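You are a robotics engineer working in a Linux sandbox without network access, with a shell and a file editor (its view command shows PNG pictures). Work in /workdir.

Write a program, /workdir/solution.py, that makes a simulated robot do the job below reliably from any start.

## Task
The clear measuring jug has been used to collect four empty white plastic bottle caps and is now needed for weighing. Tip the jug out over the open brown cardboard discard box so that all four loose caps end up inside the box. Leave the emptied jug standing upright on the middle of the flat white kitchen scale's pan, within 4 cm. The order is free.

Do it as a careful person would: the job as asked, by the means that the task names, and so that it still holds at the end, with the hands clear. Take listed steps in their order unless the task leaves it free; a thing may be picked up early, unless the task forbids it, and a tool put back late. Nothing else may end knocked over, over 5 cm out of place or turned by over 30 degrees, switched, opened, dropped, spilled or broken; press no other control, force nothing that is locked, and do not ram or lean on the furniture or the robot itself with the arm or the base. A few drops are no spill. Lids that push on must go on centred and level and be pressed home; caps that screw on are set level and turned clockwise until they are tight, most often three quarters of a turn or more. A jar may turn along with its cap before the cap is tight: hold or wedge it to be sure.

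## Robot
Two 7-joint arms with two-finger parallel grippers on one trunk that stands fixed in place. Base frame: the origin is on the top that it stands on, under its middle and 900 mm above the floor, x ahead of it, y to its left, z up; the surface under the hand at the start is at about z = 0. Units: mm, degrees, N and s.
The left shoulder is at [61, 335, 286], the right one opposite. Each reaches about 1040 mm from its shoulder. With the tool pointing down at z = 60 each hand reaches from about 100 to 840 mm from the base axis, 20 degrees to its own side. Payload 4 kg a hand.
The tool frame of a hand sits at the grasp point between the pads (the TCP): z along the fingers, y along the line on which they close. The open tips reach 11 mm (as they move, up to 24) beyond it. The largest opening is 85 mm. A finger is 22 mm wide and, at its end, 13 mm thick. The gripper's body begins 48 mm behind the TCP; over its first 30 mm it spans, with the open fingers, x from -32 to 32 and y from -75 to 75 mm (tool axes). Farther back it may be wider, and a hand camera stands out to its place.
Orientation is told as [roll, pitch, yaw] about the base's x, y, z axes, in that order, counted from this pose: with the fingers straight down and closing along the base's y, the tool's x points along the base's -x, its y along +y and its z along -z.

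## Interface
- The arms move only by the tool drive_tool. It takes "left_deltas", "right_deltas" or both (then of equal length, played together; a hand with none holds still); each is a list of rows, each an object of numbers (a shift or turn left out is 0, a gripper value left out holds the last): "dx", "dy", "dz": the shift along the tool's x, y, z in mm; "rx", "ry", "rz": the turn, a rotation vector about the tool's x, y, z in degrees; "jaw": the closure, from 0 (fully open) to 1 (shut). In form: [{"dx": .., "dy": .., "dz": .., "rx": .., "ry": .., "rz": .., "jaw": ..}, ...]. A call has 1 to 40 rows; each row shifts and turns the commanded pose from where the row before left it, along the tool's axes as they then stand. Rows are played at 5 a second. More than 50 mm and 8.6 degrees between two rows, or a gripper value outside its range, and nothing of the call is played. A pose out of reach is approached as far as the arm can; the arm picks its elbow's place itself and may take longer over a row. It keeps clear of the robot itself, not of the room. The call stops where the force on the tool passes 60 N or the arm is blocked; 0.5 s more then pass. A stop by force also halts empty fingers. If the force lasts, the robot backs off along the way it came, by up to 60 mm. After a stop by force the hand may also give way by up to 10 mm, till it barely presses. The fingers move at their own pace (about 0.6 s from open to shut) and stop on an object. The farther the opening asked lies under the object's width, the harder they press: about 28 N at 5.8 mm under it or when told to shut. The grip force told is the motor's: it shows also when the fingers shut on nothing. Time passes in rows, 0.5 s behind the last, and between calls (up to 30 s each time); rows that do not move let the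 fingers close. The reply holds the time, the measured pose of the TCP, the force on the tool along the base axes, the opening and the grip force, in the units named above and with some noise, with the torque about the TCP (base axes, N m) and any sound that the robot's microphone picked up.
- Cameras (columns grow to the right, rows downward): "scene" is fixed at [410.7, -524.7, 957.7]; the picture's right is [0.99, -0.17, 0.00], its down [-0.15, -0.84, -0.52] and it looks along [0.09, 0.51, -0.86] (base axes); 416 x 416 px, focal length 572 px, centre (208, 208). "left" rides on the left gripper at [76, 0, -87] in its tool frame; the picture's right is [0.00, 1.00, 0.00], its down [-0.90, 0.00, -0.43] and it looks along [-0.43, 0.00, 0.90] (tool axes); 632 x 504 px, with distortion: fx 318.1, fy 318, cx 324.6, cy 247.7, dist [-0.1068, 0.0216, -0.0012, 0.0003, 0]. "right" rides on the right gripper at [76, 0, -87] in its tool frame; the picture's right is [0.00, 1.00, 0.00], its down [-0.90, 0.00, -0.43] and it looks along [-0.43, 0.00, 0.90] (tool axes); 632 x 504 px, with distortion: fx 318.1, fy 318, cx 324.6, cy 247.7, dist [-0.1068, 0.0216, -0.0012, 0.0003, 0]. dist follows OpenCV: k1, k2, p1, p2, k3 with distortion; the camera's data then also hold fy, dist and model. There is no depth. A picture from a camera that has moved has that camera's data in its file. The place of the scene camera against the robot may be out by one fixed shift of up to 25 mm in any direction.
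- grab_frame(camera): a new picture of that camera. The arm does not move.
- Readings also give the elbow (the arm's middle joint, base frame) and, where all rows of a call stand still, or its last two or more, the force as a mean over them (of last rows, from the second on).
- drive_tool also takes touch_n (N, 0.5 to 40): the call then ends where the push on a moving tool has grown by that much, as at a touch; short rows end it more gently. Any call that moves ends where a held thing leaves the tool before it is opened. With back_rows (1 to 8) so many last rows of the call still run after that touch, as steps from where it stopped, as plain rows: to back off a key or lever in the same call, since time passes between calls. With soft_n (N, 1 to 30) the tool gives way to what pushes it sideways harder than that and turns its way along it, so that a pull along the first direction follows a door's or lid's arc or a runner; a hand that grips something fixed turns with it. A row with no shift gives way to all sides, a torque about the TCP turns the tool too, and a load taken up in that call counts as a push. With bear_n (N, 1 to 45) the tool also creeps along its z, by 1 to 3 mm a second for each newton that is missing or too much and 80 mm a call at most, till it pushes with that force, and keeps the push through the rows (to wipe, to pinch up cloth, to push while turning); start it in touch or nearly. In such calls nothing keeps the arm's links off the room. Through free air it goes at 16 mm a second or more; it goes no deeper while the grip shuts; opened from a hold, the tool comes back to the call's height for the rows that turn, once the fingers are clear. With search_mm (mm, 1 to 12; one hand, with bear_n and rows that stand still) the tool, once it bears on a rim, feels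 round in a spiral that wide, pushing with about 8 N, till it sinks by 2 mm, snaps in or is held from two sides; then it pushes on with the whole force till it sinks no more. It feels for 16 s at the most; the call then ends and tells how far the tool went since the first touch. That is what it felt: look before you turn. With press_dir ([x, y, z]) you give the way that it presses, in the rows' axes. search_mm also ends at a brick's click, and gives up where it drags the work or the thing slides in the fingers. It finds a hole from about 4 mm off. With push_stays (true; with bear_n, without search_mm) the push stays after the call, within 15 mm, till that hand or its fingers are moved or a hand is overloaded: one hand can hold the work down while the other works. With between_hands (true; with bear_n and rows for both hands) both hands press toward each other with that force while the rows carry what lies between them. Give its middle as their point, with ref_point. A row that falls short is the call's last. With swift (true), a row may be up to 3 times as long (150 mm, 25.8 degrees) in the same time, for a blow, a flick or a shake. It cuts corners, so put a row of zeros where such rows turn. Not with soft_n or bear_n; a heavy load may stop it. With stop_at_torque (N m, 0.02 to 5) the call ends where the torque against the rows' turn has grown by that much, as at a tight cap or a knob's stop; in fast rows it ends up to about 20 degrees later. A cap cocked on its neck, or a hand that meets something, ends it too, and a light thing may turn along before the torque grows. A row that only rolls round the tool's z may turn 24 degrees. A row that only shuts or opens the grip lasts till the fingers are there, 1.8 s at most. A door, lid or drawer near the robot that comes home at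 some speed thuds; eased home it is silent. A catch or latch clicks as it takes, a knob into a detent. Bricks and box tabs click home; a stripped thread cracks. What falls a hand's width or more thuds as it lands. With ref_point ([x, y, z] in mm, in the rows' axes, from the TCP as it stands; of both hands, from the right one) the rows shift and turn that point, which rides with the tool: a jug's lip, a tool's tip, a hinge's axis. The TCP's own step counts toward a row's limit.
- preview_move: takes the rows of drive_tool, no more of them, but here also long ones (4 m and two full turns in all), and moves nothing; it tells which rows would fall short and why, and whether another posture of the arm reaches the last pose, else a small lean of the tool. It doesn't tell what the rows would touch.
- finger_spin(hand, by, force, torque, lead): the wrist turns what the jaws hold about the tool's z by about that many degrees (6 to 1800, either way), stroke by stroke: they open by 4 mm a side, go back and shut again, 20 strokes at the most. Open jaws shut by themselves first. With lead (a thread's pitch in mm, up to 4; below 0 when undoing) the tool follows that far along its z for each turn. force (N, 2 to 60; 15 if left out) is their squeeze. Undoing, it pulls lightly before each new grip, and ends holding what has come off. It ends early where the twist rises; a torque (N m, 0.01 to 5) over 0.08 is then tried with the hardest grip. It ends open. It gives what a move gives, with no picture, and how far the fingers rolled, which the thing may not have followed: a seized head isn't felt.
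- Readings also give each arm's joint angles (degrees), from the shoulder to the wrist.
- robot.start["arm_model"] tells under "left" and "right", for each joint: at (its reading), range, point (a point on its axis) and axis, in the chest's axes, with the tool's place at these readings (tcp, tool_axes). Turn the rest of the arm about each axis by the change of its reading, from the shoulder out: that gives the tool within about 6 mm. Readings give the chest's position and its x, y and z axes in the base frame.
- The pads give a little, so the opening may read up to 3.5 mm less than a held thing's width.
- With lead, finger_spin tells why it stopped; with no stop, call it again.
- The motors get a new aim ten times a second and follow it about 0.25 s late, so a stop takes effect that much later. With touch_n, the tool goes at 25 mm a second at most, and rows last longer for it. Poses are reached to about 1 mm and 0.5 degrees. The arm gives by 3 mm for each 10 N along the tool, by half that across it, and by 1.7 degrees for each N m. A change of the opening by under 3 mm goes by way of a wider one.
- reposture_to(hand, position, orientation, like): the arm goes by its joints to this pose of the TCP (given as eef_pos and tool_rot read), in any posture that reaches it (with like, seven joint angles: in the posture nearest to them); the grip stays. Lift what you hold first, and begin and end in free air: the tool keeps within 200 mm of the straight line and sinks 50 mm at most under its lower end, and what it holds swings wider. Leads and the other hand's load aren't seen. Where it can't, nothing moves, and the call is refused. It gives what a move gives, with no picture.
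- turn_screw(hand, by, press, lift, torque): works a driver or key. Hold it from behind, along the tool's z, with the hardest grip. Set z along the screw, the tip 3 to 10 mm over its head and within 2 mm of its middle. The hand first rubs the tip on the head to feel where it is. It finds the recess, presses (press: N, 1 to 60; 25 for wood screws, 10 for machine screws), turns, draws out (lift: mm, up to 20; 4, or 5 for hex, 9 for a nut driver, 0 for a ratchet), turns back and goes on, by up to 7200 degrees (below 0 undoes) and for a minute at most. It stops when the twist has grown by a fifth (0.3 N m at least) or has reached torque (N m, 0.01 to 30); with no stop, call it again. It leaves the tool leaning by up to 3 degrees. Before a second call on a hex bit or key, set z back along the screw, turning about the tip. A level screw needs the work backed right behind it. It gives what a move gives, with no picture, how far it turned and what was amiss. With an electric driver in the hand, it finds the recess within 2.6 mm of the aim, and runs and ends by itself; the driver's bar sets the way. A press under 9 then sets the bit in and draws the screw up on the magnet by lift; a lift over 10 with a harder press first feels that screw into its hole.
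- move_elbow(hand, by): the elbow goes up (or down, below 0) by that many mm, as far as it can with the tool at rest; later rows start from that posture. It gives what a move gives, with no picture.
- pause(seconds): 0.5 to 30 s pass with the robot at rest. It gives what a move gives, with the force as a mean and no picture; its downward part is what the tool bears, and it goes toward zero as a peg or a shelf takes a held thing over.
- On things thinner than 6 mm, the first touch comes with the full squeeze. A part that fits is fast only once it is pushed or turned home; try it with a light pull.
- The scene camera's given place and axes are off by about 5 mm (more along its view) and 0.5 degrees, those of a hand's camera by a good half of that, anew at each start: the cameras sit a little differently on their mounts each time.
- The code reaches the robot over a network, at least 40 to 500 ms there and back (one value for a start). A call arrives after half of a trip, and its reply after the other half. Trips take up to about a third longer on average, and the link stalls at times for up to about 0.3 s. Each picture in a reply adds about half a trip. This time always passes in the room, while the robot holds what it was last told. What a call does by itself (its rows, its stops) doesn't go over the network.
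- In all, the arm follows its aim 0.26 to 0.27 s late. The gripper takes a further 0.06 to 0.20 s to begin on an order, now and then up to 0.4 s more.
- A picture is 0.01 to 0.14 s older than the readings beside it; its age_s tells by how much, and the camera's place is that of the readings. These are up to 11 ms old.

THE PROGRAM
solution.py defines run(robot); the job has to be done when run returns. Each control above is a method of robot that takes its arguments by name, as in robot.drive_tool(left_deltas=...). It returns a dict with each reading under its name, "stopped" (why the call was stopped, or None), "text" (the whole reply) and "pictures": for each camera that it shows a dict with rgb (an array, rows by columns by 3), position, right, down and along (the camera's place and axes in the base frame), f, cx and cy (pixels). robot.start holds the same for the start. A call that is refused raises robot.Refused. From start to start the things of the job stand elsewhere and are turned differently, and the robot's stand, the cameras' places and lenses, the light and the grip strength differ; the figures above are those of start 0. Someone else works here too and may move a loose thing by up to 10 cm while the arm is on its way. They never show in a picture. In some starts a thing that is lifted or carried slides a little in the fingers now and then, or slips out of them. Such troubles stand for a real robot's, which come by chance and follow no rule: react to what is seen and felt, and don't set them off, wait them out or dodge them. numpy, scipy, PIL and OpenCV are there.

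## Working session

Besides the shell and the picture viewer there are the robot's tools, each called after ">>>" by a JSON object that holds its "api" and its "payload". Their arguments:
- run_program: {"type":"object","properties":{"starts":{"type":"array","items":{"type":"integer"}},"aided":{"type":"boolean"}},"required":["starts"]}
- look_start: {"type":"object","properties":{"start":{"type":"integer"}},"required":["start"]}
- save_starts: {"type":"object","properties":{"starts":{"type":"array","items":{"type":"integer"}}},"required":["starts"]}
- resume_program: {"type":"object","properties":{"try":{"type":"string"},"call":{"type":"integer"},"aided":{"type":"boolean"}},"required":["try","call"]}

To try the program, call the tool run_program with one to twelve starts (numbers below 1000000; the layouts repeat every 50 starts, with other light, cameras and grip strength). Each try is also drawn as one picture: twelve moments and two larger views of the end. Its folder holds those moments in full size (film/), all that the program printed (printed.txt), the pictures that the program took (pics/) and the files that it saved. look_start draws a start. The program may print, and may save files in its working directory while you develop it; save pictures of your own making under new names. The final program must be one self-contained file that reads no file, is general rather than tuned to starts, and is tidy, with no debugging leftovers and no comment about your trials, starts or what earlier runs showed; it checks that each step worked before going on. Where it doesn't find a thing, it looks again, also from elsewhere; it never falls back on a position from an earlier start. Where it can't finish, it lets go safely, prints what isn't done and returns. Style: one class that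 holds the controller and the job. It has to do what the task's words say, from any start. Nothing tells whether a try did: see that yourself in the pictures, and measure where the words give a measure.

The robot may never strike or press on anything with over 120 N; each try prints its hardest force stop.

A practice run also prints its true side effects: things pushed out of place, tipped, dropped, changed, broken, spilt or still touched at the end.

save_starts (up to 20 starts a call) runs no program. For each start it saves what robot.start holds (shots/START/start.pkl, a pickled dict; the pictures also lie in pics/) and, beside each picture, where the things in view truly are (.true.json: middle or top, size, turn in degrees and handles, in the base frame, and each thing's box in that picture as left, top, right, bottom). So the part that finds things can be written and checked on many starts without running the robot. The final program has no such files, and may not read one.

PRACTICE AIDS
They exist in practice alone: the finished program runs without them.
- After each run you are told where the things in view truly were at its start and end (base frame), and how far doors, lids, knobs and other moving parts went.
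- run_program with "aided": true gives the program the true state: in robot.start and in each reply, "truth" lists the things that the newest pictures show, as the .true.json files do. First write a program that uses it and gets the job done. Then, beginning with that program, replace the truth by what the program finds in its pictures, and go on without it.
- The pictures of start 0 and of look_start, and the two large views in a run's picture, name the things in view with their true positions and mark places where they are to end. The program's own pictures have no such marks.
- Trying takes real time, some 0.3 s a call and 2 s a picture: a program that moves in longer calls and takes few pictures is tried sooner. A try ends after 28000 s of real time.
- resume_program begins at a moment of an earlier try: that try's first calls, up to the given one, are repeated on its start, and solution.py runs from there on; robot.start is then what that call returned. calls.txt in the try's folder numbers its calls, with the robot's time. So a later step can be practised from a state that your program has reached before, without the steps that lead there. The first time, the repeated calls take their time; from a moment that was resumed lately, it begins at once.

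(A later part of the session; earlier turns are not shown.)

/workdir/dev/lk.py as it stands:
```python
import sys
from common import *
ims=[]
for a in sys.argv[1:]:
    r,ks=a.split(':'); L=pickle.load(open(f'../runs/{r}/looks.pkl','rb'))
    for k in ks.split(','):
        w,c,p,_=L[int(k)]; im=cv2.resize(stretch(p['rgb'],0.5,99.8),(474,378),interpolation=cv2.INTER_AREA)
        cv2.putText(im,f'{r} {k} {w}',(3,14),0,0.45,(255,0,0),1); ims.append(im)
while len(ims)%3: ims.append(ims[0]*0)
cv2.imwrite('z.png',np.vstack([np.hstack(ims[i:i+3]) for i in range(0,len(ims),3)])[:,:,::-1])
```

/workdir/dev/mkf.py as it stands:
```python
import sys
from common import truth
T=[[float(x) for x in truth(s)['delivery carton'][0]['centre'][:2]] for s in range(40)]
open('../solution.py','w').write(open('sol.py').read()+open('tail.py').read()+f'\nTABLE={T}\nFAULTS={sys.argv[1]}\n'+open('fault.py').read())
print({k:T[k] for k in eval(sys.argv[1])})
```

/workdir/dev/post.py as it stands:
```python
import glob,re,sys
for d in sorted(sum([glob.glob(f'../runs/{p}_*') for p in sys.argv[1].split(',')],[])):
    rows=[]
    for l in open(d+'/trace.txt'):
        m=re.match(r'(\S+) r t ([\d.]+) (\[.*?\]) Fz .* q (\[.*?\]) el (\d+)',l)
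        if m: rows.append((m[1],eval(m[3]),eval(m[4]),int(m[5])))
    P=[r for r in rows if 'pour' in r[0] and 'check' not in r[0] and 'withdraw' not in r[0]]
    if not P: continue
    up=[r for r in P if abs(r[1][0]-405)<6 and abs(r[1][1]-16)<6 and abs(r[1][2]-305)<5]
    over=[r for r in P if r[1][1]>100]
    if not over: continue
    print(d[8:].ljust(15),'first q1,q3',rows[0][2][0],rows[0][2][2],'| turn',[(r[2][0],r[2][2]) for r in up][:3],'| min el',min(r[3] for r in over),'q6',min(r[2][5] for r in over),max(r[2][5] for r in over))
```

>>> {"api": "run_program", "payload": {"starts": [394,444,494,10116,5006,5040,5043,5046]}}

```text
start 394: the program ran to its end; ended at 76 s after 43 calls; force stops 0; side effects: none; picture: runs/027_start394/film.png
truly, at the start (base frame, mm): measuring jug middle [558.0, 29.0, 73.0], turned -89.0 degrees; delivery carton middle [504.0, 238.0, 75.0], turned 1.0 degrees; kitchen scale pan top [448.0, -205.0, 18.0], turned -90.0 degrees; bottle cap middle [538.0, 63.0, 12.0], turned 2.0 degrees; bottle cap middle [577.0, 64.0, 12.0], turned -1.0 degrees; bottle cap middle [539.0, 24.0, 12.0], turned -1.0 degrees; bottle cap middle [578.0, 25.0, 12.0], turned 2.0 degrees; bottle cap middle [444.0, -353.0, 190.0], turned -93.0 degrees; bottle cap middle [515.0, -347.0, 190.0], turned -90.0 degrees; bottle cap middle [588.0, -356.0, 190.0], turned -88.0 degrees; bottle cap middle [445.0, 475.0, 196.0], turned -80.0 degrees; bottle cap middle [442.0, -452.0, 190.0], turned -92.0 degrees; green tea bottle middle [444.0, -353.0, 97.0], turned -93.0 degrees; kitchen scale middle [430.0, -205.0, 9.0], turned -90.0 degrees; kitchen scale tare button middle [344.0, -260.0, 19.0], slid to -0.0 (shut 0.0, open 2.0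); bottle cap middle [524.0, 478.0, 196.0], turned -110.0 degrees
truly, at the end (base frame, mm): measuring jug middle [432.0, -205.0, 91.0], turned 177.0 degrees; delivery carton middle [504.0, 238.0, 75.0], turned 1.0 degrees; kitchen scale pan top [448.0, -205.0, 18.0], turned -90.0 degrees; bottle cap middle [555.0, 183.0, 14.0], turned -66.0 degrees; bottle cap middle [404.0, 301.0, 25.0], turned 93.0 degrees; bottle cap middle [517.0, 183.0, 14.0], turned -175.0 degrees; bottle cap middle [404.0, 169.0, 25.0], turned -177.0 degrees; bottle cap middle [444.0, -353.0, 190.0], turned -93.0 degrees; bottle cap middle [515.0, -347.0, 190.0], turned -90.0 degrees; bottle cap middle [588.0, -356.0, 190.0], turned -88.0 degrees; kitchen scale middle [430.0, -205.0, 9.0], turned -90.0 degrees; green tea bottle middle [444.0, -353.0, 97.0], turned -93.0 degrees; green tea bottle middle [515.0, -347.0, 97.0], turned -90.0 degrees; kitchen scale tare button middle [344.0, -260.0, 19.0], slid to -0.0 (shut 0.0, open 2.0); green tea bottle middle [588.0, -356.0, 97.0], turned -88.0 degrees; green tea bottle middle [442.0, -452.0, 97.0], turned -92.0 degrees
truly, parts that move: kitchen scale tare button slides from 0 (shut) to 2 (open) mm: -0 at the start, -0 to -0 on the way, -0 at the end; green power key slides from 0 (shut) to 4 (open) mm: -0 at the start, -0 to -0 on the way, -0 at the end; clear ticket flap turns from 0 (shut) to 105 (open) degrees: -0 at the start, -0 to -0 on the way, -0 at the end
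Done: the four caps are in the box and the empty jug stands on the scale.

start 444: the program ran to its end; ended at 93 s after 43 calls; force stops 0; side effects: none; picture: runs/027_start444/film.png
truly, at the start (base frame, mm): measuring jug middle [558.0, 29.0, 73.0], turned -89.0 degrees; delivery carton middle [504.0, 238.0, 75.0], turned 1.0 degrees; kitchen scale pan top [448.0, -205.0, 18.0], turned -90.0 degrees; bottle cap middle [538.0, 63.0, 12.0], turned 2.0 degrees; bottle cap middle [577.0, 64.0, 12.0], turned -1.0 degrees; bottle cap middle [539.0, 24.0, 12.0], turned -1.0 degrees; bottle cap middle [578.0, 25.0, 12.0], turned 2.0 degrees; bottle cap middle [444.0, -353.0, 190.0], turned -93.0 degrees; bottle cap middle [515.0, -347.0, 190.0], turned -90.0 degrees; bottle cap middle [445.0, 475.0, 196.0], turned -80.0 degrees; bottle cap middle [588.0, -356.0, 190.0], turned -88.0 degrees; kitchen scale middle [430.0, -205.0, 9.0], turned -90.0 degrees; green tea bottle middle [444.0, -353.0, 97.0], turned -93.0 degrees; kitchen scale tare button middle [344.0, -260.0, 19.0], slid to -0.0 (shut 0.0, open 2.0); bottle cap middle [442.0, -452.0, 190.0], turned -92.0 degrees; bottle cap middle [524.0, 478.0, 196.0], turned -110.0 degrees
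truly, at the end (base frame, mm): measuring jug middle [433.0, -200.0, 91.0], turned 165.0 degrees; delivery carton middle [504.0, 238.0, 75.0], turned 1.0 degrees; kitchen scale pan top [448.0, -205.0, 18.0], turned -90.0 degrees; bottle cap middle [596.0, 194.0, 14.0], turned -44.0 degrees; bottle cap middle [537.0, 246.0, 14.0], turned -149.0 degrees; bottle cap middle [462.0, 176.0, 25.0], turned -164.0 degrees; bottle cap middle [523.0, 179.0, 25.0], turned -89.0 degrees; bottle cap middle [444.0, -353.0, 190.0], turned -93.0 degrees; bottle cap middle [515.0, -347.0, 190.0], turned -90.0 degrees; bottle cap middle [588.0, -356.0, 190.0], turned -88.0 degrees; kitchen scale middle [430.0, -205.0, 9.0], turned -90.0 degrees; green tea bottle middle [444.0, -353.0, 97.0], turned -93.0 degrees; green tea bottle middle [515.0, -347.0, 97.0], turned -90.0 degrees; kitchen scale tare button middle [344.0, -260.0, 19.0], slid to -0.0 (shut 0.0, open 2.0); green tea bottle middle [588.0, -356.0, 97.0], turned -88.0 degrees; green tea bottle middle [442.0, -452.0, 97.0], turned -92.0 degrees
truly, parts that move: kitchen scale tare button slides from 0 (shut) to 2 (open) mm: -0 at the start, -0 to -0 on the way, -0 at the end; green power key slides from 0 (shut) to 4 (open) mm: -0 at the start, -0 to -0 on the way, -0 at the end; clear ticket flap turns from 0 (shut) to 105 (open) degrees: -0 at the start, -0 to -0 on the way, -0 at the end
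Done: the four caps are in the box and the empty jug stands on the scale.

start 494: the program ran to its end; ended at 85 s after 43 calls; force stops 0; side effects: none; picture: runs/027_start494/film.png
truly, at the start (base frame, mm): measuring jug middle [558.0, 29.0, 73.0], turned -89.0 degrees; delivery carton middle [504.0, 238.0, 75.0], turned 1.0 degrees; kitchen scale pan top [448.0, -205.0, 18.0], turned -90.0 degrees; bottle cap middle [538.0, 63.0, 12.0], turned 2.0 degrees; bottle cap middle [577.0, 64.0, 12.0], turned -1.0 degrees; bottle cap middle [539.0, 24.0, 12.0], turned -1.0 degrees; bottle cap middle [578.0, 25.0, 12.0], turned 2.0 degrees; bottle cap middle [444.0, -353.0, 190.0], turned -93.0 degrees; bottle cap middle [515.0, -347.0, 190.0], turned -90.0 degrees; bottle cap middle [445.0, 475.0, 196.0], turned -80.0 degrees; bottle cap middle [588.0, -356.0, 190.0], turned -88.0 degrees; bottle cap middle [524.0, 478.0, 196.0], turned -110.0 degrees; kitchen scale middle [430.0, -205.0, 9.0], turned -90.0 degrees; kitchen scale tare button middle [344.0, -260.0, 19.0], slid to -0.0 (shut 0.0, open 2.0); green tea bottle middle [444.0, -353.0, 97.0], turned -93.0 degrees; bottle cap middle [442.0, -452.0, 190.0], turned -92.0 degrees
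truly, at the end (base frame, mm): measuring jug middle [433.0, -204.0, 91.0], turned 176.0 degrees; delivery carton middle [504.0, 238.0, 75.0], turned 1.0 degrees; kitchen scale pan top [448.0, -205.0, 18.0], turned -90.0 degrees; bottle cap middle [465.0, 180.0, 14.0], turned -107.0 degrees; bottle cap middle [411.0, 173.0, 25.0], turned -6.0 degrees; bottle cap middle [457.0, 218.0, 14.0], turned 66.0 degrees; bottle cap middle [514.0, 185.0, 14.0], turned 48.0 degrees; bottle cap middle [444.0, -353.0, 190.0], turned -93.0 degrees; bottle cap middle [515.0, -347.0, 190.0], turned -90.0 degrees; bottle cap middle [588.0, -356.0, 190.0], turned -88.0 degrees; kitchen scale middle [430.0, -205.0, 9.0], turned -90.0 degrees; green tea bottle middle [444.0, -353.0, 97.0], turned -93.0 degrees; green tea bottle middle [515.0, -347.0, 97.0], turned -90.0 degrees; bottle cap middle [442.0, -452.0, 190.0], turned -92.0 degrees; kitchen scale tare button middle [344.0, -260.0, 19.0], slid to -0.0 (shut 0.0, open 2.0); green tea bottle middle [588.0, -356.0, 97.0], turned -88.0 degrees
truly, parts that move: kitchen scale tare button slides from 0 (shut) to 2 (open) mm: -0 at the start, -0 to -0 on the way, -0 at the end; green power key slides from 0 (shut) to 4 (open) mm: -0 at the start, -0 to -0 on the way, -0 at the end; clear ticket flap turns from 0 (shut) to 105 (open) degrees: -0 at the start, -0 to -0 on the way, -0 at the end
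Done: the four caps are in the box and the empty jug stands on the scale.

start 10116: the program ran to its end; ended at 81 s after 43 calls; force stops 0; side effects: none; picture: runs/027_start10116/film.png
truly, at the start (base frame, mm): measuring jug middle [590.0, 5.0, 73.0], turned -6.0 degrees; delivery carton middle [481.0, 241.0, 75.0], turned 23.0 degrees; kitchen scale pan top [498.0, -205.0, 18.0], turned -90.0 degrees; bottle cap middle [554.0, -10.0, 12.0], turned 85.0 degrees; bottle cap middle [558.0, 29.0, 12.0], turned 82.0 degrees; bottle cap middle [592.0, -15.0, 12.0], turned 82.0 degrees; bottle cap middle [597.0, 24.0, 12.0], turned 85.0 degrees; bottle cap middle [494.0, -353.0, 190.0], turned -93.0 degrees; bottle cap middle [565.0, -347.0, 190.0], turned -90.0 degrees; kitchen scale tare button middle [394.0, -260.0, 19.0], slid to -0.0 (shut 0.0, open 2.0); bottle cap middle [492.0, -452.0, 190.0], turned -92.0 degrees; green tea bottle middle [494.0, -353.0, 97.0], turned -93.0 degrees; kitchen scale middle [480.0, -205.0, 9.0], turned -90.0 degrees; bottle cap middle [638.0, -356.0, 190.0], turned -88.0 degrees; bottle cap middle [495.0, 475.0, 196.0], turned -80.0 degrees; price ticket middle [320.0, -188.0, -25.0], turned -90.0 degrees
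truly, at the end (base frame, mm): measuring jug middle [489.0, -206.0, 91.0], turned 177.0 degrees; delivery carton middle [481.0, 241.0, 75.0], turned 23.0 degrees; kitchen scale pan top [498.0, -205.0, 18.0], turned -90.0 degrees; bottle cap middle [533.0, 234.0, 14.0], turned -65.0 degrees; bottle cap middle [438.0, 164.0, 25.0], turned -42.0 degrees; bottle cap middle [476.0, 264.0, 14.0], turned 69.0 degrees; bottle cap middle [486.0, 219.0, 14.0], turned 106.0 degrees; bottle cap middle [494.0, -353.0, 190.0], turned -93.0 degrees; bottle cap middle [565.0, -347.0, 190.0], turned -90.0 degrees; bottle cap middle [638.0, -356.0, 190.0], turned -88.0 degrees; kitchen scale middle [480.0, -205.0, 9.0], turned -90.0 degrees; green tea bottle middle [494.0, -353.0, 97.0], turned -93.0 degrees; green tea bottle middle [565.0, -347.0, 97.0], turned -90.0 degrees; kitchen scale tare button middle [394.0, -260.0, 19.0], slid to -0.0 (shut 0.0, open 2.0); green tea bottle middle [638.0, -356.0, 97.0], turned -88.0 degrees; green tea bottle middle [492.0, -452.0, 97.0], turned -92.0 degrees
truly, parts that move: kitchen scale tare button slides from 0 (shut) to 2 (open) mm: -0 at the start, -0 to -0 on the way, -0 at the end; green power key slides from 0 (shut) to 4 (open) mm: -0 at the start, -0 to -0 on the way, -0 at the end; clear ticket flap turns from 0 (shut) to 105 (open) degrees: -0 at the start, -0 to -0 on the way, -0 at the end
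Done: the four caps are in the box and the empty jug stands on the scale.

start 5006: the program ran to its end; ended at 117 s after 64 calls; force stops 0; side effects: none; picture: runs/027_start5006/film.png
truly, at the start (base frame, mm): measuring jug middle [560.0, 0.0, 73.0], turned 12.0 degrees; delivery carton middle [512.0, 248.0, 75.0], turned -90.0 degrees; kitchen scale pan top [498.0, -205.0, 18.0], turned -90.0 degrees; bottle cap middle [531.0, -26.0, 12.0], turned 104.0 degrees; bottle cap middle [523.0, 12.0, 12.0], turned 100.0 degrees; bottle cap middle [569.0, -18.0, 12.0], turned 100.0 degrees; bottle cap middle [561.0, 20.0, 12.0], turned 103.0 degrees; bottle cap middle [494.0, -353.0, 190.0], turned -93.0 degrees; bottle cap middle [565.0, -347.0, 190.0], turned -90.0 degrees; bottle cap middle [492.0, -452.0, 190.0], turned -92.0 degrees; bottle cap middle [495.0, 475.0, 196.0], turned -80.0 degrees; kitchen scale tare button middle [394.0, -260.0, 19.0], slid to -0.0 (shut 0.0, open 2.0); green tea bottle middle [494.0, -353.0, 97.0], turned -93.0 degrees; bottle cap middle [638.0, -356.0, 190.0], turned -88.0 degrees; kitchen scale middle [480.0, -205.0, 9.0], turned -90.0 degrees; bottle cap middle [565.0, -454.0, 190.0], turned -89.0 degrees
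truly, at the end (base frame, mm): measuring jug middle [490.0, -201.0, 91.0], turned -177.0 degrees; delivery carton middle [512.0, 248.0, 75.0], turned -90.0 degrees; kitchen scale pan top [498.0, -205.0, 18.0], turned -90.0 degrees; bottle cap middle [587.0, 192.0, 25.0], turned 92.0 degrees; bottle cap middle [575.0, 147.0, 25.0], turned 146.0 degrees; bottle cap middle [501.0, 273.0, 14.0], turned 21.0 degrees; bottle cap middle [560.0, 168.0, 25.0], turned -161.0 degrees; bottle cap middle [494.0, -353.0, 190.0], turned -93.0 degrees; bottle cap middle [565.0, -347.0, 190.0], turned -90.0 degrees; bottle cap middle [638.0, -356.0, 190.0], turned -88.0 degrees; kitchen scale middle [480.0, -205.0, 9.0], turned -90.0 degrees; green tea bottle middle [494.0, -353.0, 97.0], turned -93.0 degrees; green tea bottle middle [565.0, -347.0, 97.0], turned -90.0 degrees; kitchen scale tare button middle [394.0, -260.0, 19.0], slid to -0.0 (shut 0.0, open 2.0); green tea bottle middle [638.0, -356.0, 97.0], turned -88.0 degrees; green power key middle [395.0, 646.0, 320.0], slid to -0.0 (shut 0.0, open 4.0)
truly, parts that move: kitchen scale tare button slides from 0 (shut) to 2 (open) mm: -0 at the start, -0 to -0 on the way, -0 at the end; green power key slides from 0 (shut) to 4 (open) mm: -0 at the start, -0 to -0 on the way, -0 at the end; clear ticket flap turns from 0 (shut) to 105 (open) degrees: -0 at the start, -0 to -0 on the way, -0 at the end
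Setback: only 3 caps show in the box
The jug is empty and stands on the scale. Of the caps tipped into the box, only 3 can be told apart.

start 5040: the program ran to its end; ended at 84 s after 43 calls; force stops 0; side effects: none; picture: runs/027_start5040/film.png
truly, at the start (base frame, mm): measuring jug middle [540.0, -63.0, 73.0], turned -158.0 degrees; delivery carton middle [478.0, 180.0, 75.0], turned -180.0 degrees; kitchen scale pan top [498.0, -255.0, 18.0], turned -90.0 degrees; bottle cap middle [564.0, -32.0, 12.0], turned -66.0 degrees; bottle cap middle [579.0, -68.0, 12.0], turned -69.0 degrees; bottle cap middle [528.0, -47.0, 12.0], turned -69.0 degrees; bottle cap middle [543.0, -83.0, 12.0], turned -67.0 degrees; bottle cap middle [494.0, -403.0, 190.0], turned -93.0 degrees; bottle cap middle [565.0, -397.0, 190.0], turned -90.0 degrees; bottle cap middle [495.0, 425.0, 196.0], turned -80.0 degrees; kitchen scale tare button middle [394.0, -310.0, 19.0], slid to -0.0 (shut 0.0, open 2.0); kitchen scale middle [480.0, -255.0, 9.0], turned -90.0 degrees; green tea bottle middle [494.0, -403.0, 97.0], turned -93.0 degrees; bottle cap middle [492.0, -502.0, 190.0], turned -92.0 degrees; price ticket middle [320.0, -238.0, -25.0], turned -90.0 degrees; bottle cap middle [638.0, -406.0, 190.0], turned -88.0 degrees
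truly, at the end (base frame, mm): measuring jug middle [514.0, -256.0, 91.0], turned 7.0 degrees; delivery carton middle [478.0, 180.0, 75.0], turned -180.0 degrees; kitchen scale pan top [498.0, -255.0, 18.0], turned -90.0 degrees; bottle cap middle [441.0, 117.0, 14.0], turned -57.0 degrees; bottle cap middle [479.0, 204.0, 14.0], turned 137.0 degrees; bottle cap middle [511.0, 132.0, 14.0], turned 74.0 degrees; bottle cap middle [519.0, 183.0, 14.0], turned 81.0 degrees; bottle cap middle [494.0, -403.0, 190.0], turned -93.0 degrees; bottle cap middle [565.0, -397.0, 190.0], turned -90.0 degrees; bottle cap middle [638.0, -406.0, 190.0], turned -88.0 degrees; kitchen scale middle [480.0, -255.0, 9.0], turned -90.0 degrees; green tea bottle middle [494.0, -403.0, 97.0], turned -93.0 degrees; green tea bottle middle [565.0, -397.0, 97.0], turned -90.0 degrees; kitchen scale tare button middle [394.0, -310.0, 19.0], slid to -0.0 (shut 0.0, open 2.0); green tea bottle middle [638.0, -406.0, 97.0], turned -88.0 degrees; green power key middle [395.0, 596.0, 320.0], slid to -0.0 (shut 0.0, open 4.0)
truly, parts that move: kitchen scale tare button slides from 0 (shut) to 2 (open) mm: -0 at the start, -0 to -0 on the way, -0 at the end; green power key slides from 0 (shut) to 4 (open) mm: -0 at the start, -0 to -0 on the way, -0 at the end; clear ticket flap turns from 0 (shut) to 105 (open) degrees: -0 at the start, -0 to -0 on the way, -0 at the end
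Done: the four caps are in the box and the empty jug stands on the scale.

start 5043: the program ran to its end; ended at 78 s after 43 calls; force stops 0; side effects: none; picture: runs/027_start5043/film.png
truly, at the start (base frame, mm): measuring jug middle [314.0, 29.0, 73.0], turned -163.0 degrees; delivery carton middle [480.0, 290.0, 75.0], turned 91.0 degrees; kitchen scale pan top [398.0, -155.0, 18.0], turned -90.0 degrees; bottle cap middle [341.0, 57.0, 12.0], turned -72.0 degrees; bottle cap middle [352.0, 20.0, 12.0], turned -75.0 degrees; bottle cap middle [303.0, 46.0, 12.0], turned -75.0 degrees; bottle cap middle [315.0, 9.0, 12.0], turned -72.0 degrees; bottle cap middle [394.0, -303.0, 190.0], turned -93.0 degrees; bottle cap middle [465.0, -297.0, 190.0], turned -90.0 degrees; bottle cap middle [395.0, 525.0, 196.0], turned -80.0 degrees; bottle cap middle [538.0, -306.0, 190.0], turned -88.0 degrees; bottle cap middle [474.0, 528.0, 196.0], turned -110.0 degrees
truly, at the end (base frame, mm): measuring jug middle [411.0, -150.0, 91.0], turned 4.0 degrees; delivery carton middle [480.0, 290.0, 75.0], turned 91.0 degrees; kitchen scale pan top [398.0, -155.0, 18.0], turned -90.0 degrees; bottle cap middle [457.0, 262.0, 14.0], turned 5.0 degrees; bottle cap middle [417.0, 258.0, 25.0], turned 10.0 degrees; bottle cap middle [529.0, 218.0, 14.0], turned 3.0 degrees; bottle cap middle [508.0, 307.0, 14.0], turned 153.0 degrees; bottle cap middle [394.0, -303.0, 190.0], turned -93.0 degrees; bottle cap middle [465.0, -297.0, 190.0], turned -90.0 degrees; bottle cap middle [538.0, -306.0, 190.0], turned -88.0 degrees; kitchen scale middle [380.0, -155.0, 9.0], turned -90.0 degrees; green tea bottle middle [394.0, -303.0, 97.0], turned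 -93.0 degrees; green tea bottle middle [465.0, -297.0, 97.0], turned -90.0 degrees; kitchen scale tare button middle [294.0, -210.0, 19.0], slid to -0.0 (shut 0.0, open 2.0); bottle cap middle [392.0, -402.0, 190.0], turned -92.0 degrees; bottle cap middle [465.0, -404.0, 190.0], turned -89.0 degrees
truly, parts that move: kitchen scale tare button slides from 0 (shut) to 2 (open) mm: -0 at the start, -0 to -0 on the way, -0 at the end; clear ticket flap turns from 0 (shut) to 105 (open) degrees: -0 at the start, -0 to -0 on the way, -0 at the end
Done: the four caps are in the box and the empty jug stands on the scale.

start 5046: the program ran to its end; ended at 89 s after 43 calls; force stops 0; side effects: none; picture: runs/027_start5046/film.png
truly, at the start (base frame, mm): measuring jug middle [601.0, -65.0, 73.0], turned 14.0 degrees; delivery carton middle [526.0, 173.0, 75.0], turned -177.0 degrees; kitchen scale pan top [498.0, -255.0, 18.0], turned -90.0 degrees; bottle cap middle [573.0, -92.0, 12.0], turned 105.0 degrees; bottle cap middle [563.0, -54.0, 12.0], turned 102.0 degrees; bottle cap middle [611.0, -82.0, 12.0], turned 102.0 degrees; bottle cap middle [601.0, -44.0, 12.0], turned 105.0 degrees; bottle cap middle [494.0, -403.0, 190.0], turned -93.0 degrees; bottle cap middle [495.0, 425.0, 196.0], turned -80.0 degrees; bottle cap middle [565.0, -397.0, 190.0], turned -90.0 degrees; bottle cap middle [574.0, 428.0, 196.0], turned -110.0 degrees; clear ticket flap middle [283.0, 45.0, -3.0], turned to -0.0 degrees (shut 0.0, open 105.0); kitchen scale tare button middle [394.0, -310.0, 19.0], slid to -0.0 (shut 0.0, open 2.0); kitchen scale middle [480.0, -255.0, 9.0], turned -90.0 degrees; price ticket middle [320.0, -238.0, -25.0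], turned -90.0 degrees; green tea bottle middle [494.0, -403.0, 97.0], turned -93.0 degrees
truly, at the end (base frame, mm): measuring jug middle [485.0, -249.0, 91.0], turned 170.0 degrees; delivery carton middle [526.0, 173.0, 75.0], turned -177.0 degrees; kitchen scale pan top [498.0, -255.0, 18.0], turned -90.0 degrees; bottle cap middle [550.0, 126.0, 14.0], turned 85.0 degrees; bottle cap middle [521.0, 167.0, 14.0], turned 48.0 degrees; bottle cap middle [474.0, 179.0, 14.0], turned -124.0 degrees; bottle cap middle [468.0, 106.0, 25.0], turned -130.0 degrees; bottle cap middle [494.0, -403.0, 190.0], turned -93.0 degrees; bottle cap middle [565.0, -397.0, 190.0], turned -90.0 degrees; bottle cap middle [638.0, -406.0, 190.0], turned -88.0 degrees; kitchen scale middle [480.0, -255.0, 9.0], turned -90.0 degrees; green tea bottle middle [494.0, -403.0, 97.0], turned -93.0 degrees; green tea bottle middle [565.0, -397.0, 97.0], turned -90.0 degrees; kitchen scale tare button middle [394.0, -310.0, 19.0], slid to -0.0 (shut 0.0, open 2.0); green tea bottle middle [638.0, -406.0, 97.0], turned -88.0 degrees; green power key middle [395.0, 596.0, 320.0], slid to -0.0 (shut 0.0, open 4.0)
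truly, parts that move: clear ticket flap turns from 0 (shut) to 105 (open) degrees: -0 at the start, -0 to -0 on the way, -0 at the end; kitchen scale tare button slides from 0 (shut) to 2 (open) mm: -0 at the start, -0 to -0 on the way, -0 at the end; green power key slides from 0 (shut) to 4 (open) mm: -0 at the start, -0 to -0 on the way, -0 at the end
Done: the four caps are in the box and the empty jug stands on the scale.
```

```bash
cd /workdir/dev; for d in ../runs/027_*; do echo ${d:8} $(grep -h " find_handle (" $d/trace.txt) $(grep -h grip_side $d/trace.txt) $(grep -h "^grip r" $d/trace.txt | head -1 | cut -c14-100) $(grep -h see_boxed $d/trace.txt) $(grep -h cap_model $d/trace.txt | cut -c1-20); done; python post.py 027; python lk.py 027_start5006:9,10,14,15,16,19
```

```text
027_start10116 find_handle (array([572.5, 9.5, 0. ]), 355) grip_side -95 [568, -48, 116] Fz 0.4 w 5.2 35.9 q [27, 45, -1, 76, -3, 57, 149] el 583 see_boxed 4
027_start394 find_handle (array([557.5, 45.5, 0. ]), 270) grip_side -180 [502, 44, 116] Fz 0.1 w 5.1 22.2 q [51, 45, 18, 77, -12, 57, 58] el 582 see_boxed 4
027_start444 find_handle (array([559., 47., 0.]), 270) grip_side -180 [504, 41, 114] Fz 0.7 w 5.1 26.3 q [51, 45, 17, 78, -12, 56, 58] el 582 see_boxed 4
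027_start494 find_handle (array([559. , 45.5, 0. ]), 270) grip_side -180 [501, 42, 118] Fz 0.7 w 5.0 25.0 q [51, 44, 17, 78, -11, 57, 57] el 586 see_boxed 4
027_start5006 find_handle (array([544. , -5.5, 0. ]), 10) grip_side -80 [552, -62, 117] Fz 0.6 w 4.2 23.5 q [23, 44, -6, 79, 0, 57, 162] el 591 see_boxed 3 see_boxed 3 see_boxed 3 see_boxed 3 cap_model 0.37 [ cap_model 0.41 [
027_start5040 find_handle (array([551.5, -55. , 0. ]), 200) grip_side -75 [567, -112, 115] Fz -0.2 w 4.2 22.9 q [12, 44, -17, 80, 9, 57, 166] el 589 see_boxed 4
027_start5043 find_handle (array([328., 29., 0.]), 195) grip_side -75 [341, -24, 114] Fz -0.2 w 4.8 36.6 q [40, 28, -7, 111, 0, 40, 149] el 656 see_boxed 4
027_start5046 find_handle (array([589. , -68.5, 0. ]), 15) grip_side -75 [603, -123, 115] Fz 1.0 w 4.9 25.9 q [8, 48, -20, 72, 12, 62, 167] el 567 see_boxed 4
027_start10116  first q1,q3 38 -3 | turn [(59, 21), (57, 19)] | min el 460 q6 42 102
027_start394    first q1,q3 39 -1 | turn [(68, 37), (58, 20)] | min el 455 q6 44 100
027_start444    first q1,q3 38 -3 | turn [(68, 38), (59, 20)] | min el 458 q6 45 100
027_start494    first q1,q3 39 -2 | turn [] | min el 454 q6 44 100
027_start5006   first q1,q3 38 -3 | turn [(56, 17), (58, 19), (55, 14)] | min el 446 q6 44 98
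027_start5040   first q1,q3 38 -3 | turn [(50, 6), (56, 16)] | min el 473 q6 45 106
027_start5043   first q1,q3 39 0 | turn [(60, 23), (58, 20)] | min el 449 q6 39 96
027_start5046   first q1,q3 38 -4 | turn [(47, 1), (58, 19)] | min el 461 q6 52 103
```

View /workdir/dev/z.png

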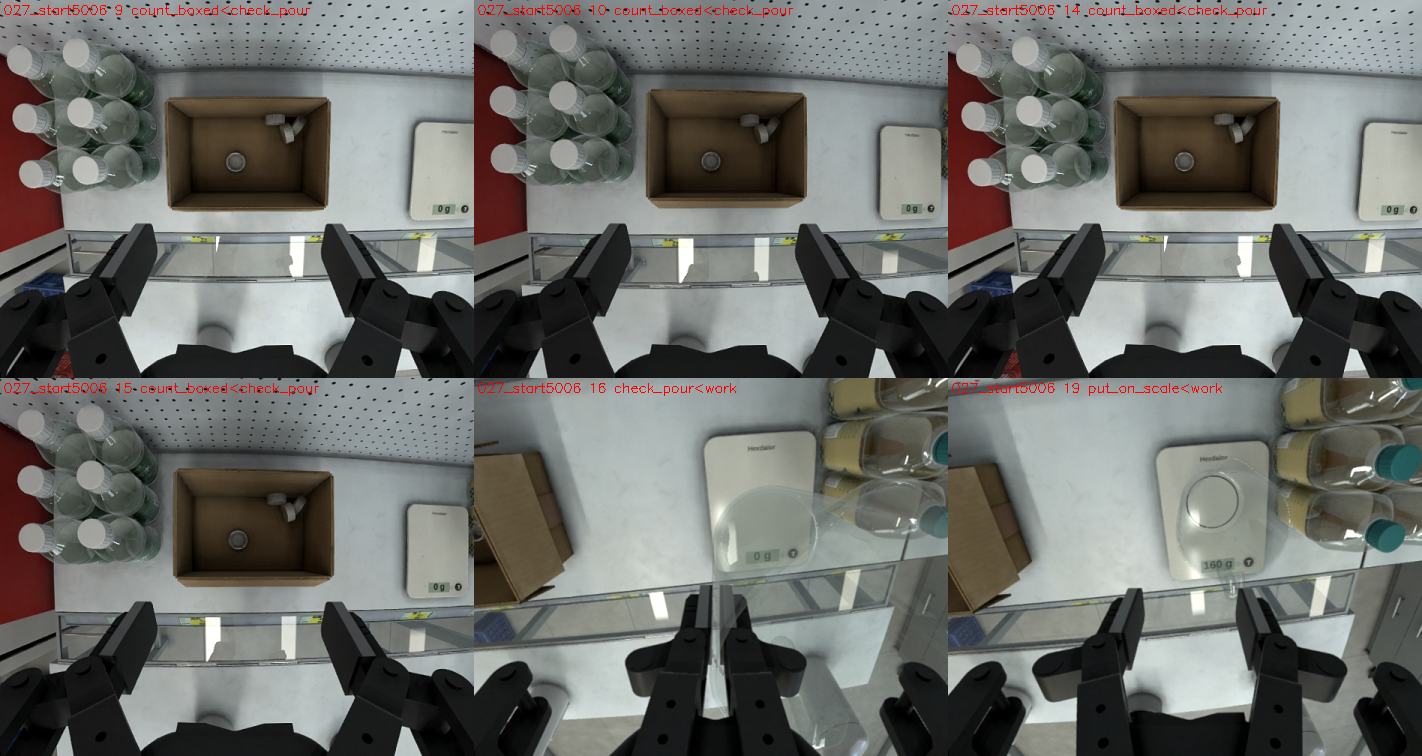

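```bash
cd /workdir/dev; python mkf.py "{2:('offpan',(25,20)), 7:('lift',25), 19:('survey',(60,-40))}"
```

```text
{2: [462.0, 248.0], 7: [408.0, 238.0], 19: [502.0, 225.0]}
```

>>> {"api": "run_program", "payload": {"starts": [6002,6007,6019]}}

```text
start 6002: the program ran to its end; ended at 141 s after 70 calls; force stops 0; side effects: none; picture: runs/028_start6002/film.png
truly, at the start (base frame, mm): measuring jug middle [364.0, 13.0, 73.0], turned 3.0 degrees; delivery carton middle [462.0, 248.0, 75.0], turned -90.0 degrees; kitchen scale pan top [448.0, -205.0, 18.0], turned -90.0 degrees; bottle cap middle [331.0, -9.0, 12.0], turned 94.0 degrees; bottle cap middle [329.0, 31.0, 12.0], turned 91.0 degrees; bottle cap middle [370.0, -7.0, 12.0], turned 91.0 degrees; bottle cap middle [368.0, 32.0, 12.0], turned 94.0 degrees; bottle cap middle [445.0, 475.0, 196.0], turned -80.0 degrees; bottle cap middle [524.0, 478.0, 196.0], turned -110.0 degrees; bottle cap middle [444.0, -353.0, 190.0], turned -93.0 degrees; bottle cap middle [515.0, -347.0, 190.0], turned -90.0 degrees; bottle cap middle [604.0, 482.0, 196.0], turned -60.0 degrees; bottle cap middle [440.0, 562.0, 196.0], turned -95.0 degrees; mint water bottle middle [445.0, 475.0, 101.0], turned -80.0 degrees; bottle cap middle [520.0, 565.0, 196.0], turned -75.0 degrees; bottle cap middle [588.0, -356.0, 190.0], turned -88.0 degrees
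truly, at the end (base frame, mm): measuring jug middle [436.0, -202.0, 91.0], turned -179.0 degrees; delivery carton middle [462.0, 248.0, 75.0], turned -90.0 degrees; kitchen scale pan top [448.0, -205.0, 18.0], turned -90.0 degrees; bottle cap middle [514.0, 234.0, 14.0], turned 142.0 degrees; bottle cap middle [481.0, 152.0, 25.0], turned -108.0 degrees; bottle cap middle [471.0, 234.0, 14.0], turned -38.0 degrees; bottle cap middle [445.0, 145.0, 27.0], turned -83.0 degrees; bottle cap middle [444.0, -353.0, 190.0], turned -93.0 degrees; bottle cap middle [515.0, -347.0, 190.0], turned -90.0 degrees; bottle cap middle [588.0, -356.0, 190.0], turned -88.0 degrees; kitchen scale middle [430.0, -205.0, 9.0], turned -90.0 degrees; green tea bottle middle [444.0, -353.0, 97.0], turned -93.0 degrees; green tea bottle middle [515.0, -347.0, 97.0], turned -90.0 degrees; bottle cap middle [442.0, -452.0, 190.0], turned -92.0 degrees; kitchen scale tare button middle [344.0, -260.0, 19.0], slid to -0.0 (shut 0.0, open 2.0); green tea bottle middle [588.0, -356.0, 97.0], turned -88.0 degrees
truly, parts that move: green power key slides from 0 (shut) to 4 (open) mm: -0 at the start, -0 to -0 on the way, -0 at the end; kitchen scale tare button slides from 0 (shut) to 2 (open) mm: -0 at the start, -0 to -0 on the way, -0 at the end; clear ticket flap turns from 0 (shut) to 105 (open) degrees: -0 at the start, -0 to -0 on the way, -0 at the end
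layout 2 fault ('offpan', (25, 20))
Setback: the jug stands off the middle of the pan
Done: the four caps are in the box and the empty jug stands on the scale.

start 6007: the program ran to its end; ended at 117 s after 63 calls; force stops 0; side effects: none; picture: runs/028_start6007/film.png
truly, at the start (base frame, mm): measuring jug middle [435.0, -15.0, 73.0], turned 180.0 degrees; delivery carton middle [408.0, 238.0, 75.0], turned -118.0 degrees; kitchen scale pan top [448.0, -205.0, 18.0], turned -90.0 degrees; bottle cap middle [469.0, 5.0, 12.0], turned -89.0 degrees; bottle cap middle [469.0, -35.0, 12.0], turned -92.0 degrees; bottle cap middle [430.0, 5.0, 12.0], turned -92.0 degrees; bottle cap middle [430.0, -35.0, 12.0], turned -89.0 degrees; bottle cap middle [444.0, -353.0, 190.0], turned -93.0 degrees; bottle cap middle [515.0, -347.0, 190.0], turned -90.0 degrees; bottle cap middle [442.0, -452.0, 190.0], turned -92.0 degrees; bottle cap middle [445.0, 475.0, 196.0], turned -80.0 degrees; green tea bottle middle [444.0, -353.0, 97.0], turned -93.0 degrees; kitchen scale tare button middle [344.0, -260.0, 19.0], slid to -0.0 (shut 0.0, open 2.0); kitchen scale middle [430.0, -205.0, 9.0], turned -90.0 degrees; green tea bottle middle [515.0, -347.0, 97.0], turned -90.0 degrees; bottle cap middle [515.0, -454.0, 190.0], turned -89.0 degrees
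truly, at the end (base frame, mm): measuring jug middle [464.0, -205.0, 91.0], turned -6.0 degrees; delivery carton middle [408.0, 238.0, 75.0], turned -118.0 degrees; kitchen scale pan top [448.0, -205.0, 18.0], turned -90.0 degrees; bottle cap middle [454.0, 188.0, 14.0], turned 141.0 degrees; bottle cap middle [336.0, 198.0, 14.0], turned -8.0 degrees; bottle cap middle [429.0, 263.0, 14.0], turned 163.0 degrees; bottle cap middle [413.0, 127.0, 25.0], turned -127.0 degrees; bottle cap middle [444.0, -353.0, 190.0], turned -93.0 degrees; bottle cap middle [515.0, -347.0, 190.0], turned -90.0 degrees; bottle cap middle [588.0, -356.0, 190.0], turned -88.0 degrees; kitchen scale middle [430.0, -205.0, 9.0], turned -90.0 degrees; green tea bottle middle [444.0, -353.0, 97.0], turned -93.0 degrees; green tea bottle middle [515.0, -347.0, 97.0], turned -90.0 degrees; kitchen scale tare button middle [344.0, -260.0, 19.0], slid to -0.0 (shut 0.0, open 2.0); green tea bottle middle [588.0, -356.0, 97.0], turned -88.0 degrees; green power key middle [345.0, 646.0, 320.0], slid to -0.0 (shut 0.0, open 4.0)
truly, parts that move: kitchen scale tare button slides from 0 (shut) to 2 (open) mm: -0 at the start, -0 to -0 on the way, -0 at the end; green power key slides from 0 (shut) to 4 (open) mm: -0 at the start, -0 to -0 on the way, -0 at the end; clear ticket flap turns from 0 (shut) to 105 (open) degrees: -0 at the start, -0 to -0 on the way, -0 at the end
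layout 7 fault ('lift', 25)
Setback: the jug's wall is not between the fingers
Done: the four caps are in the box and the empty jug stands on the scale.

start 6019: the program ran to its end; ended at 90 s after 50 calls; force stops 0; side effects: none; picture: runs/028_start6019/film.png
truly, at the start (base frame, mm): measuring jug middle [503.0, -26.0, 73.0], turned -179.0 degrees; delivery carton middle [502.0, 225.0, 75.0], turned 110.0 degrees; kitchen scale pan top [498.0, -205.0, 18.0], turned -90.0 degrees; bottle cap middle [537.0, -6.0, 12.0], turned -88.0 degrees; bottle cap middle [538.0, -45.0, 12.0], turned -91.0 degrees; bottle cap middle [498.0, -7.0, 12.0], turned -91.0 degrees; bottle cap middle [499.0, -46.0, 12.0], turned -88.0 degrees; bottle cap middle [494.0, -353.0, 190.0], turned -93.0 degrees; bottle cap middle [565.0, -347.0, 190.0], turned -90.0 degrees; bottle cap middle [492.0, -452.0, 190.0], turned -92.0 degrees; bottle cap middle [495.0, 475.0, 196.0], turned -80.0 degrees; kitchen scale tare button middle [394.0, -260.0, 19.0], slid to -0.0 (shut 0.0, open 2.0); green tea bottle middle [494.0, -353.0, 97.0], turned -93.0 degrees; bottle cap middle [638.0, -356.0, 190.0], turned -88.0 degrees; clear ticket flap middle [283.0, 95.0, -3.0], turned to -0.0 degrees (shut 0.0, open 105.0); kitchen scale middle [480.0, -205.0, 9.0], turned -90.0 degrees
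truly, at the end (base frame, mm): measuring jug middle [512.0, -205.0, 91.0], turned 6.0 degrees; delivery carton middle [502.0, 225.0, 75.0], turned 110.0 degrees; kitchen scale pan top [498.0, -205.0, 18.0], turned -90.0 degrees; bottle cap middle [454.0, 307.0, 25.0], turned -91.0 degrees; bottle cap middle [524.0, 183.0, 14.0], turned 154.0 degrees; bottle cap middle [556.0, 153.0, 14.0], turned -87.0 degrees; bottle cap middle [483.0, 114.0, 14.0], turned 176.0 degrees; bottle cap middle [494.0, -353.0, 190.0], turned -93.0 degrees; bottle cap middle [565.0, -347.0, 190.0], turned -90.0 degrees; bottle cap middle [638.0, -356.0, 190.0], turned -88.0 degrees; kitchen scale middle [480.0, -205.0, 9.0], turned -90.0 degrees; green tea bottle middle [494.0, -353.0, 97.0], turned -93.0 degrees; green tea bottle middle [565.0, -347.0, 97.0], turned -90.0 degrees; kitchen scale tare button middle [394.0, -260.0, 19.0], slid to -0.0 (shut 0.0, open 2.0); green tea bottle middle [638.0, -356.0, 97.0], turned -88.0 degrees; green power key middle [395.0, 646.0, 320.0], slid to -0.0 (shut 0.0, open 4.0)
truly, parts that move: kitchen scale tare button slides from 0 (shut) to 2 (open) mm: -0 at the start, -0 to -0 on the way, -0 at the end; clear ticket flap turns from 0 (shut) to 105 (open) degrees: -0 at the start, -0 to -0 on the way, -0 at the end; green power key slides from 0 (shut) to 4 (open) mm: -0 at the start, -0 to -0 on the way, -0 at the end
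layout 19 fault ('survey', (60, -40))
Setback: the jug is not where it was expected
Done: the four caps are in the box and the empty jug stands on the scale.
```

```bash
cd /workdir/dev; cp sol.py ../solution.py; md5sum ../solution.py; sed -n 1,135p ../solution.py
```

```text
50cb405e0935e1b0e43a8325113b2292  ../solution.py
"""Tip the bottle caps from the measuring jug into the discard box and stand the jug on the scale.

The right hand pinches the jug's wall from above and does the work; the left hand keeps out of
the way and lends its camera. Lengths are in mm and angles in degrees, in the base frame.
"""
from collections import namedtuple

import cv2
import numpy as np
from scipy import fft
from scipy.spatial.transform import Rotation, Slerp

# The things
CAPS = 4
CAP_RADIUS, CAP_TOP = 19.5, 20.5
JUG_HEIGHT, RIM_RADIUS, FOOT_RADIUS = 145.0, 60.0, 40.3
BOX_HEIGHT, BOX_SIZE = 150.0, np.array([260.0, 180.0])
PAN_HEIGHT = 18.0

# The part of the shelf that is searched, as a grid
GRID = 2.0
SHELF_X, SHELF_Y = np.arange(160.0, 780.0, GRID), np.arange(-420.0, 600.0, GRID)

# The grip, from the middle of the jug's mouth; the hand leans as the wall does
GRIP_POINT = np.array([0.0, -56.5, -30.0])
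GRIP_LEAN = 4.0
JAW_OPEN, JAW_SHUT = 0.4, 1.0
WALL_WIDTHS = (1.2, 9.0)

# The way of the jug's mouth. It is tipped part of the way before it goes over the box, which
# keeps the wrist bent and the elbow up; the caps stay put until the jug is past level.
CARRY_HEIGHT = 335.0
TURNING_PLACE = np.array([400.0, -40.0, CARRY_HEIGHT])
POUR_HEADING = 85.0
POUR_YAW = POUR_HEADING - 270.0
CARRY_TILT, LEVEL_TILT, POUR_TILT = 75.0, 92.0, 122.0
GENTLE_SHAKE, HARD_SHAKE = 30.0, 60.0

# Where the right hand, and the left hand's camera, look from
SEARCH_PLACES = ((420, -30, 430), (400, 70, 400), (420, -200, 430), (330, -30, 400))
WATCH_PLACES = ((400, 400, 680), (350, 340, 700), (460, 360, 700))
WATCH_TARGET = (330, 270, 100)

# Joint angles that hold the elbows high, clear of the furniture
SEARCH_POSTURE = [38, 22, 0, 55, 0, 102, 140]
TURNING_POSTURE = [57, 27, 18, 71, -6, 85, -45]
WATCH_POSTURE = [-28, 0, 0, 60, -20, 105, 20]

PLACING_TOLERANCE = 22.0
ATTEMPTS = 8

DOWN = np.diag([-1.0, 1.0, -1.0])
UP = np.array([0.0, 0.0, 1.0])

Match = namedtuple("Match", "score place yaw")
Box = namedtuple("Box", "place size yaw")


class JugJob:
    """The controller of both arms, the eyes and the job itself."""

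    def __init__(self, robot):
        self.robot = robot
        self.state = robot.start
        self.scale = None
        self.box = None
        self.taken_from = None
        self.failed_sides = []
        self.holding = False
        self.pours = 0
        self.emptied = False
        self.boxed = 0
        self.build_models()

    # ------------------------------------------------------------------ the job

    def run(self):
        """Work until the job is done, starting over from a safe pose after each setback."""
        for _ in range(ATTEMPTS):
            if self.attempt(self.work):
                self.report()
                return
            self.attempt(self.withdraw)
        self.attempt(self.give_up)
        if not self.emptied:
            print("Not done: the caps are not all tipped into the box.")
        print("Not done: the emptied jug does not stand on the middle of the scale.")

    def attempt(self, step):
        try:
            step()
        except (RuntimeError, self.robot.Refused) as setback:
            print(f"Setback: {setback}")
            return False
        return True

    def work(self):
        """Do whatever is still to be done; a step that did not work raises RuntimeError."""
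        if not self.holding:
            self.box = self.find_box()
            jug = self.find_jug()
            if self.emptied and self.on_pan(jug):
                return
            self.pick_up(jug)
        if not self.emptied:
            self.pour()
            self.check_pour()
        self.put_on_scale()

    def pick_up(self, jug):
        """Pinch the wall clear of handle and spout, looking again at each stage, and lift."""
        jug, handle = self.find_handle(jug)
        side = self.grip_side(jug, handle)
        turn = self.turn("z", side + 90)
        self.swing([jug[0], jug[1], CARRY_HEIGHT], side + 90)
        self.reach([(jug + (JUG_HEIGHT + 75) * UP, turn)], jaw=JAW_OPEN)
        jug = self.confirm_jug(self.look("right"), jug, 20)
        touched = self.reach([(jug + JUG_HEIGHT * UP, turn)], step=10, touch_n=6)
        self.confirm_jug(self.look("right"), jug, 10)
        self.failed_sides.append(side)
        if touched:
            raise RuntimeError("the fingers met something on their way down to the jug")
        self.grip(JAW_SHUT)
        self.taken_from = jug, side + 90
        self.holding = True
        self.check_grip()
        self.failed_sides.clear()
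        self.reach([(jug + (JUG_HEIGHT + 30) * UP, turn)], step=10)
        self.reach([([jug[0], jug[1], CARRY_HEIGHT], turn)])

    def pour(self):
        """Tip the jug over the middle of the box, gripped side up, shake it and right it again."""
        self.swing(TURNING_PLACE, POUR_YAW)
        self.reposture("right", *self.pose("right"), TURNING_POSTURE)
        self.reach([(TURNING_PLACE, self.tipped(CARRY_TILT))])
```

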